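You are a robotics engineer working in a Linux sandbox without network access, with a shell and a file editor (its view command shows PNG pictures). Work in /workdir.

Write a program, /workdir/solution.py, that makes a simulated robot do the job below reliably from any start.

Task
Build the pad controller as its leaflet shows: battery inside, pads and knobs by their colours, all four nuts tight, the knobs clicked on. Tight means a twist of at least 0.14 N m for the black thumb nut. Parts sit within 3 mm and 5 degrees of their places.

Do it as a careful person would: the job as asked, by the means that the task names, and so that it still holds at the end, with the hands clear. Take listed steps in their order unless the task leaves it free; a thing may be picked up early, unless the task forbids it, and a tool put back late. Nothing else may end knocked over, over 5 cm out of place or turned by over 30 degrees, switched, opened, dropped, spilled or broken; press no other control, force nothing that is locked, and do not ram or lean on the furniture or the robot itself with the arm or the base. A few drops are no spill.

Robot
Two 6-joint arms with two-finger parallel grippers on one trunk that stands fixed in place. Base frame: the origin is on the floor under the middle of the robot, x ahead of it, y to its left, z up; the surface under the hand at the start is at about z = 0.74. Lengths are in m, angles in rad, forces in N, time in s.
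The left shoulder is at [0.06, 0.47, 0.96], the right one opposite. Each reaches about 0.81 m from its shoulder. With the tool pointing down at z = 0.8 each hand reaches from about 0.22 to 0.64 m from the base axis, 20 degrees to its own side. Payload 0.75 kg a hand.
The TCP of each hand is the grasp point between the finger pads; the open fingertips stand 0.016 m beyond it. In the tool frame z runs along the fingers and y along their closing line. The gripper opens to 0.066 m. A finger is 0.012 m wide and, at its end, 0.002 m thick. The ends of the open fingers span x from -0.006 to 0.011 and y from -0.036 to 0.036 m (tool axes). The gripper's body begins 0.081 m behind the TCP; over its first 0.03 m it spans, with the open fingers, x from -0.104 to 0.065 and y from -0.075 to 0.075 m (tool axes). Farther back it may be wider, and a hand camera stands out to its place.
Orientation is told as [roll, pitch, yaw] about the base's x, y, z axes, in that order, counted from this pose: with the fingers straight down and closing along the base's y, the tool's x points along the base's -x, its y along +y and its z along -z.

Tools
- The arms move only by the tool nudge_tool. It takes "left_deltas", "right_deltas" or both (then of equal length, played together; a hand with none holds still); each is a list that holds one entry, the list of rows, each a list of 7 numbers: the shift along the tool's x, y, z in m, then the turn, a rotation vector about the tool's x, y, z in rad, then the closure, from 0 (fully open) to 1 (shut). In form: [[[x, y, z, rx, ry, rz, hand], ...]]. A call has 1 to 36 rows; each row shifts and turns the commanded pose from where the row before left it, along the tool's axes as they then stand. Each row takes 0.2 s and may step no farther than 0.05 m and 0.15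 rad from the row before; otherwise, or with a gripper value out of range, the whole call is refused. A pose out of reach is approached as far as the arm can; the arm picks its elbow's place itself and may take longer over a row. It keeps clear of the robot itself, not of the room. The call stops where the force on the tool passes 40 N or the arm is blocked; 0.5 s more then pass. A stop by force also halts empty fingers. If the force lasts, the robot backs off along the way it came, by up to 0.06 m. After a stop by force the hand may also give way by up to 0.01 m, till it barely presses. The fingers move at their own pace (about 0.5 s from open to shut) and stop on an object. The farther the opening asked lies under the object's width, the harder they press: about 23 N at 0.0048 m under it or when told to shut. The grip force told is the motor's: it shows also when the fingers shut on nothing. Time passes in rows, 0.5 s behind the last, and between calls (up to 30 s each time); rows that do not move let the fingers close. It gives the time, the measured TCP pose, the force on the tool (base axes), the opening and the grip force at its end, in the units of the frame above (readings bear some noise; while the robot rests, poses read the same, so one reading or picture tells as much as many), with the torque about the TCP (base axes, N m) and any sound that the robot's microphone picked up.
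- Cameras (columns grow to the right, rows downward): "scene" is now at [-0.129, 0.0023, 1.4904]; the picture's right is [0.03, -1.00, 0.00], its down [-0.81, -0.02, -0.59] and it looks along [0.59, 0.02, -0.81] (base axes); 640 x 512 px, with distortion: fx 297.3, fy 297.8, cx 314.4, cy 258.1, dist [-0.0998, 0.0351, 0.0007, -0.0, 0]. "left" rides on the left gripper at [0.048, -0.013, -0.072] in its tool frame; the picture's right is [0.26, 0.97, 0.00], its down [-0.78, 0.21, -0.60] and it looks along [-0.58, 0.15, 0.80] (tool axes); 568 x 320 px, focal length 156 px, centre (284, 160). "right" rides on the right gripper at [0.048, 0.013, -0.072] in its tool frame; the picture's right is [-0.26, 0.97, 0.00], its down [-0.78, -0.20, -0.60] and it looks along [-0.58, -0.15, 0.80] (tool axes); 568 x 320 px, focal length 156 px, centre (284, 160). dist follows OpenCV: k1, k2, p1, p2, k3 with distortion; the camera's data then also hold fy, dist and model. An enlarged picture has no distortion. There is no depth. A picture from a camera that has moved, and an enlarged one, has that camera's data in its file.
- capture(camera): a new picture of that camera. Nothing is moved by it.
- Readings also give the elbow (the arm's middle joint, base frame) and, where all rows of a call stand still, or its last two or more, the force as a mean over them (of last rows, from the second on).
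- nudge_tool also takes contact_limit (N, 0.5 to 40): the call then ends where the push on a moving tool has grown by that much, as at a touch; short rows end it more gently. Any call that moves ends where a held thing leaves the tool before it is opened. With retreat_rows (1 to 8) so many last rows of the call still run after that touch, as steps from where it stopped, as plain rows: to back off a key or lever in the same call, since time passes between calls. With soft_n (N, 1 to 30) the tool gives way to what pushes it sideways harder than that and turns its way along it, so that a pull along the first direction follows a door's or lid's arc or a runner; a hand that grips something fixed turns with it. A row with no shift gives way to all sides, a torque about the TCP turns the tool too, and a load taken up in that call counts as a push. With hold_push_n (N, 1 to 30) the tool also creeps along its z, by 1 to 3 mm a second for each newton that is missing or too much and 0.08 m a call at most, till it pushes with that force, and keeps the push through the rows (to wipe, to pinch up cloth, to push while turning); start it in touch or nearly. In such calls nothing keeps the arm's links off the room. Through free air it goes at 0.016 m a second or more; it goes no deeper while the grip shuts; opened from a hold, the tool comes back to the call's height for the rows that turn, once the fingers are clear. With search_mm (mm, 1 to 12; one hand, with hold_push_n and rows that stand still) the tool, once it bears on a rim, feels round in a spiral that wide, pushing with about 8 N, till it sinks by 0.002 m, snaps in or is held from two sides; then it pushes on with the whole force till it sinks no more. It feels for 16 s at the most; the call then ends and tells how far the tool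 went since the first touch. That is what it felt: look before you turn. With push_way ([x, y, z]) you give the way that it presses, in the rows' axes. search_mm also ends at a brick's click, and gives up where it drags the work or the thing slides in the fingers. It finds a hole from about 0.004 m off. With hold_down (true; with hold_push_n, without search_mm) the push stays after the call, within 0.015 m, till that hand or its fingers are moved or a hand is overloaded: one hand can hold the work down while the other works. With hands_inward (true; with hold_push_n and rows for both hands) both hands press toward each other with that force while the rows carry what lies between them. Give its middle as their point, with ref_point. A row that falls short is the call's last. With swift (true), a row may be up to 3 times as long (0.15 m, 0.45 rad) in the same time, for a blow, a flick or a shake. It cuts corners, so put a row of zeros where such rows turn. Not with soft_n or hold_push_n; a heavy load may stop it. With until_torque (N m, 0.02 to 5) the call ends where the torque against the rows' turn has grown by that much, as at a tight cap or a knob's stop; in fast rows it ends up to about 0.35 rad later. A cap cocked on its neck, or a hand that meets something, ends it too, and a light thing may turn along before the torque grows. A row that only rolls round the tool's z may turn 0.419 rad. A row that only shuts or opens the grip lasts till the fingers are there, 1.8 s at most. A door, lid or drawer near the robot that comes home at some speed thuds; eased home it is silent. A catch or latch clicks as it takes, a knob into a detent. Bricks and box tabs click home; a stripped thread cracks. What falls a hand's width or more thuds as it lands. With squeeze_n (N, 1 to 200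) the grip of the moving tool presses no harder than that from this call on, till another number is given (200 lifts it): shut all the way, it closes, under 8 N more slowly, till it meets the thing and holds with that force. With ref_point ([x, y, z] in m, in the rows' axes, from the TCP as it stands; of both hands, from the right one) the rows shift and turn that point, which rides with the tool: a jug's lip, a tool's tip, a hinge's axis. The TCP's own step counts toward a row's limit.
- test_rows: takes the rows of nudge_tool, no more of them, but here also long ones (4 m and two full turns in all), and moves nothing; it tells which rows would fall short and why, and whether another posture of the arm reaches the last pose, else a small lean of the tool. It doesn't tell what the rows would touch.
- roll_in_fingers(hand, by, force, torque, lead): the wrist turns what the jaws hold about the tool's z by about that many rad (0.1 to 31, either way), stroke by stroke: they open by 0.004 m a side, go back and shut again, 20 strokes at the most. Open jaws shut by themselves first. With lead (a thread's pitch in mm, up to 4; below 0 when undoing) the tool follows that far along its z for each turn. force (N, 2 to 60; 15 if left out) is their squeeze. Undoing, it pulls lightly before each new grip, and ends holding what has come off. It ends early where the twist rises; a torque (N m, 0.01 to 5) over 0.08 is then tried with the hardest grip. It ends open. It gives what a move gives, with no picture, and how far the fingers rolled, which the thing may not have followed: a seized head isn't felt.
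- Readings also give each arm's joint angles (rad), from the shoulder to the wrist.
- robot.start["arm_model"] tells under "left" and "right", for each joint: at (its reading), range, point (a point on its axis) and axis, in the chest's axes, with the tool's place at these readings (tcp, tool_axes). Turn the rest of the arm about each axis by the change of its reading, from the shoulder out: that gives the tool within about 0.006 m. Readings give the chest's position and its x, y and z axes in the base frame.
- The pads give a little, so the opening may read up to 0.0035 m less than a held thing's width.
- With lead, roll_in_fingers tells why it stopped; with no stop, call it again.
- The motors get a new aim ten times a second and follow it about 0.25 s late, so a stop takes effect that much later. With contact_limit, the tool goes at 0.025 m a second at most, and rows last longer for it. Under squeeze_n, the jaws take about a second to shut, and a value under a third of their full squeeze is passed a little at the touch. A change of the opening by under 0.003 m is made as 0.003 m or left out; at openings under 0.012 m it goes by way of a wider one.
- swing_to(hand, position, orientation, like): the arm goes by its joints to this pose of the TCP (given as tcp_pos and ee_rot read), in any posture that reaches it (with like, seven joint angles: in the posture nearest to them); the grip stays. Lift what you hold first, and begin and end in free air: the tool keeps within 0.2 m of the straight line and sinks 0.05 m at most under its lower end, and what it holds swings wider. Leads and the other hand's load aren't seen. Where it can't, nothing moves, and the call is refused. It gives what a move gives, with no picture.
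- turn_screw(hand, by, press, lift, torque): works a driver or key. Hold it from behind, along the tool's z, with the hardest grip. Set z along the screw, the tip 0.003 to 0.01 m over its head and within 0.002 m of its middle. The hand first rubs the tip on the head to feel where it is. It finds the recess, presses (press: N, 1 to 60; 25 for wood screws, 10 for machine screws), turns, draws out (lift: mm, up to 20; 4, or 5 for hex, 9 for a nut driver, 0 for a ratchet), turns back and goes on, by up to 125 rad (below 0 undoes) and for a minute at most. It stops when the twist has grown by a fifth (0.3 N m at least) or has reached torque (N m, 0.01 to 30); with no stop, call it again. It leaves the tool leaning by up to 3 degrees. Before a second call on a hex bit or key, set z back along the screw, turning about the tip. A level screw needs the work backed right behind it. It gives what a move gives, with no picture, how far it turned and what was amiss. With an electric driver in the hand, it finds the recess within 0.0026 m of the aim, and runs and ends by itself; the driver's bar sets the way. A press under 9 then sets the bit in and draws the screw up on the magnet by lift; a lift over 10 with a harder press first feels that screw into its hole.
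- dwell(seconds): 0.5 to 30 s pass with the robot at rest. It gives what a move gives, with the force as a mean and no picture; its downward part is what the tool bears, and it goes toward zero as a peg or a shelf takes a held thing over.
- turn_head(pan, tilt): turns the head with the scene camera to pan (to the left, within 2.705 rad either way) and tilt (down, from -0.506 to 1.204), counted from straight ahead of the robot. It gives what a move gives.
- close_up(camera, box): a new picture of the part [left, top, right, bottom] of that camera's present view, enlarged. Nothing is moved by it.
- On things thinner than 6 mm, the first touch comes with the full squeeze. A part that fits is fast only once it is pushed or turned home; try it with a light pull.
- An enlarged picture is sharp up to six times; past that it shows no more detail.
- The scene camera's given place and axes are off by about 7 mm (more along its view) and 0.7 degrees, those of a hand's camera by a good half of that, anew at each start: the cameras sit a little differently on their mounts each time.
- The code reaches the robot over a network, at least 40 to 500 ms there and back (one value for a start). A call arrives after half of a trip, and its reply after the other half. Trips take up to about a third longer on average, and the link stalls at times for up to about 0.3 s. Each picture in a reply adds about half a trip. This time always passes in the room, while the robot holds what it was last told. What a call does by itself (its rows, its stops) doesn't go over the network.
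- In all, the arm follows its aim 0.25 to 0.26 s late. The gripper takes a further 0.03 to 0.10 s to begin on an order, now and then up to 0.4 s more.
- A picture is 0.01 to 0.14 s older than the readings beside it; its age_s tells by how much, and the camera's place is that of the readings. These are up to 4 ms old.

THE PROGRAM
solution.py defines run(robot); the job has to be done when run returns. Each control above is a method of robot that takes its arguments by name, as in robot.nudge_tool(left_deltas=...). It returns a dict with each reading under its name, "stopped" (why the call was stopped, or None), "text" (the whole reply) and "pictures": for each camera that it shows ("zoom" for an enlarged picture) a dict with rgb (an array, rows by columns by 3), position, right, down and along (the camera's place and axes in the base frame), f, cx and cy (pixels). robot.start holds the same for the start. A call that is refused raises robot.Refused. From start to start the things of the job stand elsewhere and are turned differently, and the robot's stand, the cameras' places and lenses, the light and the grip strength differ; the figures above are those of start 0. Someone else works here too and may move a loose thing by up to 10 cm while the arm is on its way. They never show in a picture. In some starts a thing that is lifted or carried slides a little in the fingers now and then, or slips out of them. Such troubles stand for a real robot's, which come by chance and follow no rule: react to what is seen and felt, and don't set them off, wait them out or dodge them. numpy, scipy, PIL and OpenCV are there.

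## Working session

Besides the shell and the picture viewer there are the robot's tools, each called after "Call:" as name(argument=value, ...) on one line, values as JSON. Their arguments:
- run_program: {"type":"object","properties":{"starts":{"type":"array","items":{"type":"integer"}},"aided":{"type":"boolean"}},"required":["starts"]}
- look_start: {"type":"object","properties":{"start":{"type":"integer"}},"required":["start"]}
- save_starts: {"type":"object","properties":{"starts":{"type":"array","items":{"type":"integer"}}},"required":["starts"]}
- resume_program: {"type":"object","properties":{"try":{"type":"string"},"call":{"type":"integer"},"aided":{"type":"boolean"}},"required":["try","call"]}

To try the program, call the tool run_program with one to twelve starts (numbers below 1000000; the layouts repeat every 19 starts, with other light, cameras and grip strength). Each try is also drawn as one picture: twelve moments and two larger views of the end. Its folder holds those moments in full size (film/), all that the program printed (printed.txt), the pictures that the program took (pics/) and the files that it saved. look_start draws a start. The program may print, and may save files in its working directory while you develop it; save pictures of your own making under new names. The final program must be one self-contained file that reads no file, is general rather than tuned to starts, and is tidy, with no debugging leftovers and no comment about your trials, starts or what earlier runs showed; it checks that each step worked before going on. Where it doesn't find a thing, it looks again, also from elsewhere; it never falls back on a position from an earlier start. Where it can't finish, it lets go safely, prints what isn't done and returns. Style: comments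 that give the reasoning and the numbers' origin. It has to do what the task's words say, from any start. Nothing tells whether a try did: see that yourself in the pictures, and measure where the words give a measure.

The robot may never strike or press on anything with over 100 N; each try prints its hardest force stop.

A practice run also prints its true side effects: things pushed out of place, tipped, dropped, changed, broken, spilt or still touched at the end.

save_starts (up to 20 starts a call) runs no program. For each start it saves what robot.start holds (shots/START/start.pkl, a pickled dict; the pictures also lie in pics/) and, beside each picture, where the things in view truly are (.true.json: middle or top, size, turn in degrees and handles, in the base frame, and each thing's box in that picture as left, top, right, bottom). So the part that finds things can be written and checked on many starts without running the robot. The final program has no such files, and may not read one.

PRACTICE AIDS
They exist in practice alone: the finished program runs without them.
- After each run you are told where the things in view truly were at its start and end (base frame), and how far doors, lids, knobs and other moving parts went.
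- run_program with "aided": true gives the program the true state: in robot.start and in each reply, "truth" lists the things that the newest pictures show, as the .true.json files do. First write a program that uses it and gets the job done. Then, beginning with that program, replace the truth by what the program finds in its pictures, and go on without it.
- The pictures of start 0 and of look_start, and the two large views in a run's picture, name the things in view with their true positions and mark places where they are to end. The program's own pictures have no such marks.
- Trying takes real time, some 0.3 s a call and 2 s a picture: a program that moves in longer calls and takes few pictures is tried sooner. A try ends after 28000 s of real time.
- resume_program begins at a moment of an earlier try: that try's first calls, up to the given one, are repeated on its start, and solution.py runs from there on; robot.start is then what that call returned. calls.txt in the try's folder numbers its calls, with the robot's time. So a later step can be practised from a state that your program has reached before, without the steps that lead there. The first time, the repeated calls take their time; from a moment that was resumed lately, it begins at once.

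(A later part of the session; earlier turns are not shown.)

View /workdir/runs/027_start12/film.png

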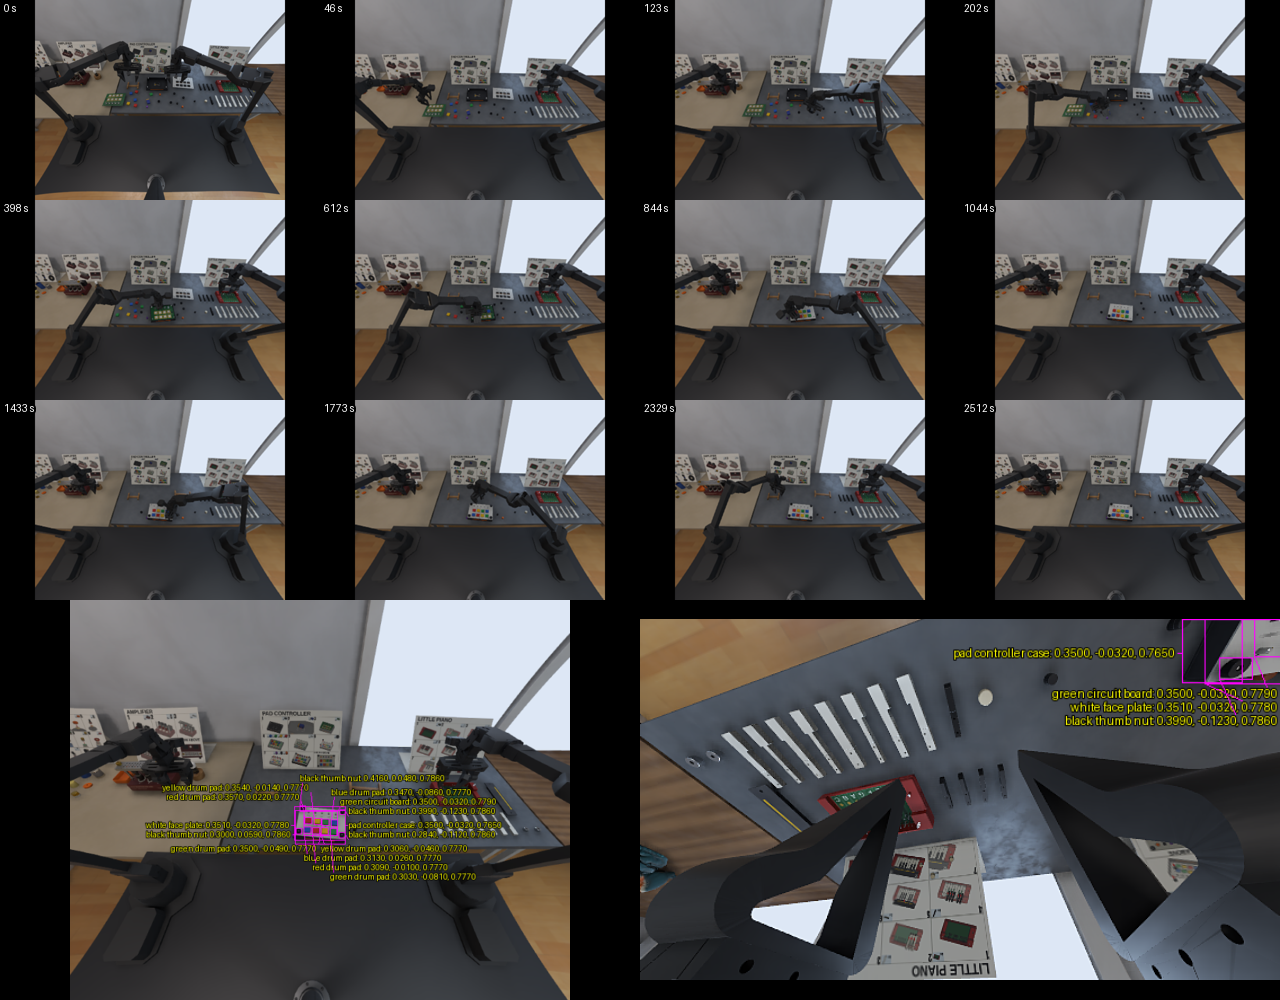

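```bash
cd /workdir; wc -l dev/src/*
```

```text
   120 dev/src/10_geometry.py
   133 dev/src/20_shapes.py
   149 dev/src/30_parts.py
   254 dev/src/40_fit.py
   207 dev/src/50_finding.py
   265 dev/src/60_arm.py
   224 dev/src/70_bench.py
   251 dev/src/75_planning.py
   575 dev/src/80_job.py
  2178 total
```

```bash
cd /workdir; cat dev/src/10_geometry* dev/src/20_shapes* dev/src/30_parts*
```

```text
import collections
import contextlib
import itertools

import cv2
import numpy as np

MM = 1e-3
DEG = np.pi / 180
UP = np.array([0.0, 0.0, 1.0])
TABLE = 0.74  # this and the shoulders' places are from the task
SHOULDERS = dict(left=np.array([0.06, 0.47, 0.96]), right=np.array([0.06, -0.47, 0.96]))


# ---------------------------------------------------------------------------------------------
# Poses. A pose is a 4 x 4 matrix; a twist is (shift, rotation vector) in the pose's own axes.
# ---------------------------------------------------------------------------------------------

def pose(rotation=None, at=(0, 0, 0)):
    result = np.eye(4)
    if rotation is not None:
        result[:3, :3] = rotation
    result[:3, 3] = at
    return result


def rot(vector):
    return cv2.Rodrigues(np.array(vector, float))[0]


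def rot_x(a):
    c, s = np.cos(a), np.sin(a)
    return np.array([[1, 0, 0], [0, c, -s], [0, s, c]])


def rot_y(a):
    c, s = np.cos(a), np.sin(a)
    return np.array([[c, 0, s], [0, 1, 0], [-s, 0, c]])


def rot_z(a):
    c, s = np.cos(a), np.sin(a)
    return np.array([[c, -s, 0], [s, c, 0], [0, 0, 1]])


def rotvec(r):
    axis = np.array([r[2, 1] - r[1, 2], r[0, 2] - r[2, 0], r[1, 0] - r[0, 1]]) / 2
    sine, cosine = norm(axis), (np.trace(r) - 1) / 2
    if sine < 1e-6:
        return axis if cosine > 0 else cv2.Rodrigues(np.array(r))[0].ravel()
    return axis * np.arctan2(sine, cosine) / sine


def inverse(p):
    return pose(p[:3, :3].T, -p[:3, :3].T @ p[:3, 3])


def moved(p, twist):
    return p @ pose(rot(twist[3:6]), twist[:3])


def twist_between(a, b):
    step = inverse(a) @ b
    return np.concatenate([step[:3, 3], rotvec(step[:3, :3])])


def adjoint(p):
    """Carries a twist from the axes of p to the axes that p is given in."""
    result = np.zeros((6, 6))
    result[:3, :3] = result[3:, 3:] = p[:3, :3]
    result[:3, 3:] = cross(p[:3, 3], p[:3, :3].T).T
    return result


def apply(p, points):
    return np.asarray(points) @ p[:3, :3].T + p[:3, 3]


def raised(p, height):
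    return pose(at=(0, 0, height)) @ p


def upright(x, y, z, yaw=0.0):
    return pose(rot_z(yaw), (x, y, z))


def yaw_of(p):
    return np.arctan2(p[1, 0] - p[0, 1], p[0, 0] + p[1, 1])


def tilt_of(p):
    return np.arccos(np.clip(p[2, 2], -1, 1))


def wrap(angle, period=2 * np.pi):
    return (angle + period / 2) % period - period / 2


def norm(v):
    v = np.asarray(v)
    return np.sqrt((v * v).sum(-1))


def unit(v):
    return v / (norm(v)[..., None] + 1e-12)


def dot(a, b):
    return np.einsum('...i,...i->...', a, b)


def cross(a, b):
    i, j = [1, 2, 0], [2, 0, 1]
    return a[..., i] * b[..., j] - a[..., j] * b[..., i]


def spread(shift, turn):
    """Covariance of a twist from its standard deviations in mm and degrees."""
    return np.diag(np.concatenate([np.broadcast_to(shift, 3) * MM,
                                   np.broadcast_to(turn, 3) * DEG]) ** 2)


# ---------------------------------------------------------------------------------------------
# Shapes: convex solids that hide things, and sample points on the edges that a camera can see.
# ---------------------------------------------------------------------------------------------

# Typical pixel values in the scene camera. Only hue and the sign of a contrast are relied on.
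COLOURS = dict(red=(160, 52, 48), yellow=(185, 148, 35), green=(45, 120, 62), blue=(42, 78, 155),
               navy=(45, 54, 118), gold=(175, 135, 50), orange=(185, 95, 42), purple=(95, 58, 135),
               resist=(35, 90, 50), white=(190, 192, 195), black=(24, 25, 28), grey=(80, 84, 90),
               steel=(85, 86, 88))
TONE_AXES = np.array([[1 / 3, 1 / 3, 1 / 3], [0.707, -0.707, 0], [0.408, 0.408, -0.816]], np.float32)
SHARP, SMOOTH, PRINTED = 0, 1, 2  # a smooth edge (a cylinder's side) shows only as a silhouette


def tone(rgb):
    """Log brightness and two log colour ratios: exposure and shade change only the first."""
    return np.log(np.asarray(rgb, np.float32) + 10) @ TONE_AXES.T


def rectangle(width, depth, x=0.0, y=0.0):
    return np.array([[-1, -1], [1, -1], [1, 1], [-1, 1]]) * [width / 2, depth / 2] + [x, y]


def circle(diameter, x=0.0, y=0.0):
    angles = np.linspace(0, 2 * np.pi, 48 if diameter > 10 else 24, endpoint=False)
    return np.stack([np.cos(angles), np.sin(angles)], 1) * diameter / 2 + [x, y]


def level(outline, z):
    return np.column_stack([outline, np.full(len(outline), float(z))])


def framed(points, margin):
    return (np.asarray(points)[:, None] + level(rectangle(2 * margin, 2 * margin), 0)).reshape(-1, 3)


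class Shape:
    """Built in mm from anticlockwise outlines; kept in m."""

    def __init__(self, spacing=2.0):
        self.spacing = spacing
        self.edges = np.zeros((0, 21))
        self.solids = []
        self.planes = np.zeros((0, 10, 4))
        self.balls = np.zeros((0, 4))

    def edge(self, a, b, face, other_face, colour, kind=SHARP, beyond='grey', rounding=0.0, crease=0.5):
        """`crease` is the weight the edge has while both of its faces are in view."""
        count = max(1, int(round(norm(b - a) / self.spacing)))
        points = a + (np.arange(count)[:, None] + 0.5) / count * (b - a)
        rest = np.concatenate([unit(b - a), face, other_face, tone(COLOURS[colour]),
                               tone(COLOURS[beyond]), [kind, rounding * MM, crease]])
        self.edges = np.vstack([self.edges, np.hstack([points * MM, np.tile(rest, (count, 1))])])

    def prism(self, outline, z0, z1, colour=None, top=None, rounding=0.0, show='top side foot',
              solid=True, **style):
        """A prism, or with `top` a frustum. Without a colour it only hides what lies behind it."""
        low, high = level(outline, z0), level(outline if top is None else top, z1)
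        sides = unit(cross(np.roll(low, -1, 0) - low, high - low))
        if solid:
            few = np.arange(8) * len(low) // 8
            planes = np.vstack([np.column_stack([sides, dot(sides, low) * MM])[few],
                                [0, 0, 1, z1 * MM], [0, 0, -1, -z0 * MM]])
            planes[:, 3] -= rounding * MM
            corners = np.vstack([low, high]) * MM
            middle = corners.mean(0)
            self.solids.append(corners)
            self.planes = np.concatenate([self.planes, planes[None]])
            self.balls = np.vstack([self.balls, [*middle, norm(corners - middle).max()]])
        if colour is None:
            return self
        # A rounded solid is a smaller sharp one, grown again when it is projected.
        before = np.roll(sides, 1, 0)
        inset = rounding * (sides + before) / (1 + dot(sides, before))[:, None]
        low, high = low - inset + rounding * UP, high - inset - rounding * UP
        style['rounding'] = rounding
        for i in range(len(low)):
            j = (i + 1) % len(low)
            if 'top' in show:
                self.edge(high[i], high[j], UP, sides[i], colour, **style)
            if 'foot' in show:
                self.edge(low[i], low[j], -UP, sides[i], colour, **style)
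            if 'side' in show:
                self.edge(low[i], high[i], before[i], sides[i], colour,
                          SMOOTH if len(low) > 8 else SHARP, **style)
        return self

    def brink(self, outline, z, face, colour, hole=False, **style):
        """The edge where a level face ends at an upright wall, without any solid."""
        ring = level(outline[::-1] if hole else outline, z)
        for a, b in zip(ring, np.roll(ring, -1, 0)):
            self.edge(a, b, face, unit(cross(b - a, UP)), colour, **style)
        return self

    def hole(self, outline, z0, z1, colour):
        return self.brink(outline, z1, UP, colour, hole=True).brink(outline, z0, -UP, colour, hole=True)

    def printed(self, ring, face, colour, ground):
        for a, b in zip(ring, np.roll(ring, -1, 0)):
            self.edge(a, b, face, unit(cross(b - a, face)), colour, PRINTED, ground)
        return self

    def hides(self, points, eye, margin=0.0):
        """Which points (in the shape's axes) the solids, grown by `margin`, hide from the eye."""
        rays = eye - points
        way = unit(rays)
        to_ball = eye - self.balls[:, :3]
        miss = dot(to_ball, to_ball) - (way @ to_ball.T) ** 2
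        i, j = np.nonzero(miss < (self.balls[:, 3] + 2 * abs(margin)) ** 2)
        normals = self.planes[j, :, :3]
        room = self.planes[j, :, 3] + margin - dot(normals, points[i, None])
        rate = dot(normals, rays[i, None]) + 1e-15
        when = room / rate
        enter = np.where(rate < 0, when, 0).max(1, initial=0)
        leave = np.where(rate > 0, when, 1).min(1, initial=1)
        hidden = np.zeros(len(points), bool)
        hidden[i[enter < leave]] = True
        return hidden

    def add(self, other, at, with_edges=True):
        """Take in another shape that has the pose `at` in this one's axes."""
        edges, planes, balls = other.edges.copy(), other.planes.copy(), other.balls.copy()
        edges[:, :12] = (edges[:, :12].reshape(-1, 3) @ at[:3, :3].T).reshape(-1, 12)
        edges[:, :3] += at[:3, 3]
        planes[..., :3] = planes[..., :3] @ at[:3, :3].T
        planes[..., 3] += planes[..., :3] @ at[:3, 3]
        balls[:, :3] = apply(at, balls[:, :3])
        if with_edges:
            self.edges = np.vstack([self.edges, edges])
        self.planes, self.balls = np.concatenate([self.planes, planes]), np.vstack([self.balls, balls])
        self.solids += [apply(at, corners) for corners in other.solids]
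        return self


# ---------------------------------------------------------------------------------------------
# The kit. Sizes (mm) were measured on enlarged pictures. Each part's origin is the middle of its
# underside; seen from the case's orange stripe, x runs to the right and y to the back.
# ---------------------------------------------------------------------------------------------

STUDS = [(-86, -58), (86, 58), (86, -58), (-86, 58)]  # crosswise, the order to tighten them in
SWITCHES = [(x, y) for y in (2, -42) for x in (-54, -18, 18, 54)]
SHAFTS = [(x, 45) for x in (-58, -29, 0, 29, 58)]
# The leaflet's view from above, in the order of the two lists before.
PAD_COLOURS = ['red', 'yellow', 'green', 'blue', 'blue', 'red', 'yellow', 'green']
KNOB_COLOURS = ['orange', 'black', 'purple', 'black', 'orange']
FEET, FLOOR_TOP, BAY_TOP, POST_TOP, WALL_TOP, STUD_TOP = 3.4, 7.1, 16.1, 28.0, 36.9, 51.2
BOARD_THICKNESS, PLATE_THICKNESS = 1.6, 2.0
BOARD_TOP, PLATE_TOP = POST_TOP + BOARD_THICKNESS, WALL_TOP + PLATE_THICKNESS
PAD_TOP, SHAFT_TOP = BOARD_TOP + 15, BOARD_TOP + 19.6
STAND_TOP = TABLE + 18 * MM  # the plate is laid out on a stand


def pin_shape(length, colour, spacing):
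    """A stud or a pot's shaft, with the origin at its bevelled top."""
    shape = Shape(spacing).prism(circle(5.6), -length, -1.5, colour, show='side top', crease=0)
    return shape.prism(circle(5.6), -1.5, 0, colour, circle(3.6), show='top', crease=0)


def case_shape():
    shape = Shape(2.5)
    shape.prism(rectangle(200, 144), FEET, WALL_TOP, 'black', rounding=0.5, crease=0.8, solid=False)
    shape.brink(rectangle(194.4, 138.4), WALL_TOP, UP, 'black', hole=True, beyond='black', crease=1)
    for side in (-1, 1):
        shape.prism(rectangle(200, 2.8, 0, side * 70.6), FEET, WALL_TOP)
        shape.prism(rectangle(2.8, 144, side * 98.6, 0), FEET, WALL_TOP)
    shape.prism(rectangle(196, 140), FEET, FLOOR_TOP)
    stripe = rectangle(120, 5.9, 0, 19.85)
    shape.printed(np.insert(stripe, 1, -72.1, 1), np.array([0, -1.0, 0]), 'orange', 'black')
    shape.spacing = 1.2
    shape.printed(level(rectangle(11.8, 24.2, -17.1), FLOOR_TOP), UP, 'gold', 'black')
    for side in (-1, 1):
        for outline in (rectangle(3, 34.4, side * 26.75), rectangle(13.25, 3, side * 18.6, 15.7),
                        rectangle(13.25, 3, side * 18.6, -15.7)):
            shape.prism(outline, FLOOR_TOP, BAY_TOP, 'grey', show='top', beyond='black', crease=1)
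    for x, y in STUDS:
        shape.prism(circle(13.8, x, y), FEET, POST_TOP, 'black', show='top', beyond='black')
        shape.add(pin_shape(STUD_TOP - WALL_TOP, 'white', 1.2), pose(at=np.array([x, y, STUD_TOP]) * MM))
    return shape


def board_shape():
    top = BOARD_THICKNESS
    shape = Shape(2.5).prism(rectangle(190, 134), 0, top, 'resist', crease=0.2)
    for x, y in STUDS:
        shape.hole(circle(7, x, y), 0, top, 'resist')
    for x, y in SWITCHES:
        body = rectangle(17.4, 17.4, x, y)
        shape.printed(level(rectangle(29.8, 29.8, x, y), top), UP, 'white', 'resist')
        shape.prism(body, top, top + 2.5, 'white', beyond='gold', crease=0)
        shape.prism(body, top + 2.5, top + 5.8, 'white', rectangle(13.2, 13.2, x, y), show='top',
                    beyond='gold', crease=0.3)
    for x, y in SHAFTS:
        shape.prism(rectangle(12.3, 12.3, x, y), top, top + 6, 'steel', show='top', beyond='resist')
        shape.add(pin_shape(13.6, 'steel', 2.5), pose(at=np.array([x, y, SHAFT_TOP - POST_TOP]) * MM))
    return shape


def plate_shape():
    top = PLATE_THICKNESS
    shape = Shape(2.5).prism(rectangle(200, 144), 0, top, 'white', solid=False)
    for outline in ([circle(7.1, *at) for at in STUDS] + [circle(8.05, *at) for at in SHAFTS]
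                    + [rectangle(29, 29, *at) for at in SWITCHES]):
        shape.hole(outline, 0, top, 'white')
    for depth, y in ((55.5, 44.25), (15, -20), (15.5, -64.25)):
        shape.prism(rectangle(200, depth, 0, y), 0, top)
    for width, x in ((31.5, -84.25), (7, -36), (7, 0), (7, 36), (31.5, 84.25)):
        shape.prism(rectangle(width, 73, x, -20), 0, top)
    return shape


def battery_shape():
    shape = Shape(1.2).prism(rectangle(44.7, 26.1, 1.65), 0, 17, 'navy', rounding=1.5, crease=0.1)
    shape.edges[shape.edges[:, 0] < -12 * MM, 12:15] = tone(COLOURS['gold'])
    shape.edge(np.array([-12, -11.5, 16]), np.array([-12, 11.5, 16]), UP, np.array([1, 0, 0]), 'gold', PRINTED, 'navy')
    return shape


def pad_shape(colour):
    shape = Shape(1).prism(rectangle(25.8, 25.8), 0, 15, colour, rounding=1.5, crease=0.2)
    return shape.printed(level(rectangle(19, 19)[::-1], 0), -UP, 'black', 'grey')


def nut_shape():
    shape = Shape(1).prism(circle(20.7), 4, 15, 'black', rounding=0.5, crease=0.8)
    shape.prism(circle(12.6), 0, 4, 'black', show='side foot')
    for z, face, turn in ((15, UP, 1), (0, -UP, -1)):
        shape.printed(level(circle(6.6)[::turn], z), face, 'black', 'grey')
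    return shape


def knob_shape(colour):
    crease = 0.8 if colour == 'black' else 0.2
    shape = Shape(1).prism(circle(15), 0, 9.5, colour, rounding=0.6, crease=0.1)
    for bore in (6.1, 6.4):  # twice, for it alone tells which way up a knob is
        shape.printed(level(circle(bore)[::-1], 0), -UP, 'black', 'grey')
    return shape.prism(circle(14.7), 8.5, 17, colour, rounding=1, show='top side', crease=crease)


class Kind:
    """`turns` is how many turns about its own z leave a part as it was (12 stands for round)."""

    def __init__(self, name, colour, shape, size, turns=1):
        self.name, self.colour, self.shape, self.turns = name, colour, shape, turns
        self.size = np.array(size) * MM
        self.middle = self.size * UP / 2
        self.corners = np.vstack([level(rectangle(*self.size[:2]), z) for z in (0, self.size[2])])
        self.variants = np.array([upright(0, 0, 0, 2 * np.pi * k / turns) for k in range(turns)])
        self.large = size[0] > 100
        self.round = turns == 12
        self.proper = self  # the same part the right way up

    def __str__(self):
        return f'{self.colour} {self.name}' if self.name in ('pad', 'knob') else self.name


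class Toppled(Kind):
    """A small part that has fallen over by some degrees about its y, as a kind of its own."""

    def __init__(self, proper, degrees):
        def lying(angle):
            turn = rot_y(angle * DEG) @ rot_z(90 * DEG * (proper is BATTERY))
            points = np.vstack(proper.shape.solids) @ turn.T
            return pose(turn, -points.min(0) - np.ptp(points, axis=0) * [0.5, 0.5, 0]), np.ptp(points, axis=0)

        rest, size = lying(degrees)
        super().__init__(proper.name, proper.colour, Shape(proper.shape.spacing).add(proper.shape, rest), size / MM,
                         proper.turns if degrees == 180 else 1)
        self.proper = proper
        # Leaning first one way and then the other, a hand tips it so far that it falls on its next face.
        self.tipped = lying(max(degrees - 72, 0))[0] @ inverse(rest)


CASE = Kind('case', 'black', case_shape(), (200, 144, STUD_TOP))
BOARD = Kind('board', 'green', board_shape(), (190, 134, 21))
PLATE = Kind('plate', 'white', plate_shape(), (200, 144, PLATE_THICKNESS))
BATTERY = Kind('battery', 'navy', battery_shape(), (48, 26, 17))
NUT = Kind('nut', 'black', nut_shape(), (21, 21, 15), 12)
PADS = {colour: Kind('pad', colour, pad_shape(colour), (26, 26, 15), 4) for colour in set(PAD_COLOURS)}
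KNOBS = {colour: Kind('knob', colour, knob_shape(colour), (15, 15, 17), 12) for colour in set(KNOB_COLOURS)}
TOPPLED = [Toppled(NUT, 45), Toppled(BATTERY, 90),
           *(Toppled(kind, degrees) for kind in (NUT, *PADS.values(), *KNOBS.values()) for degrees in (90, 180))]
```

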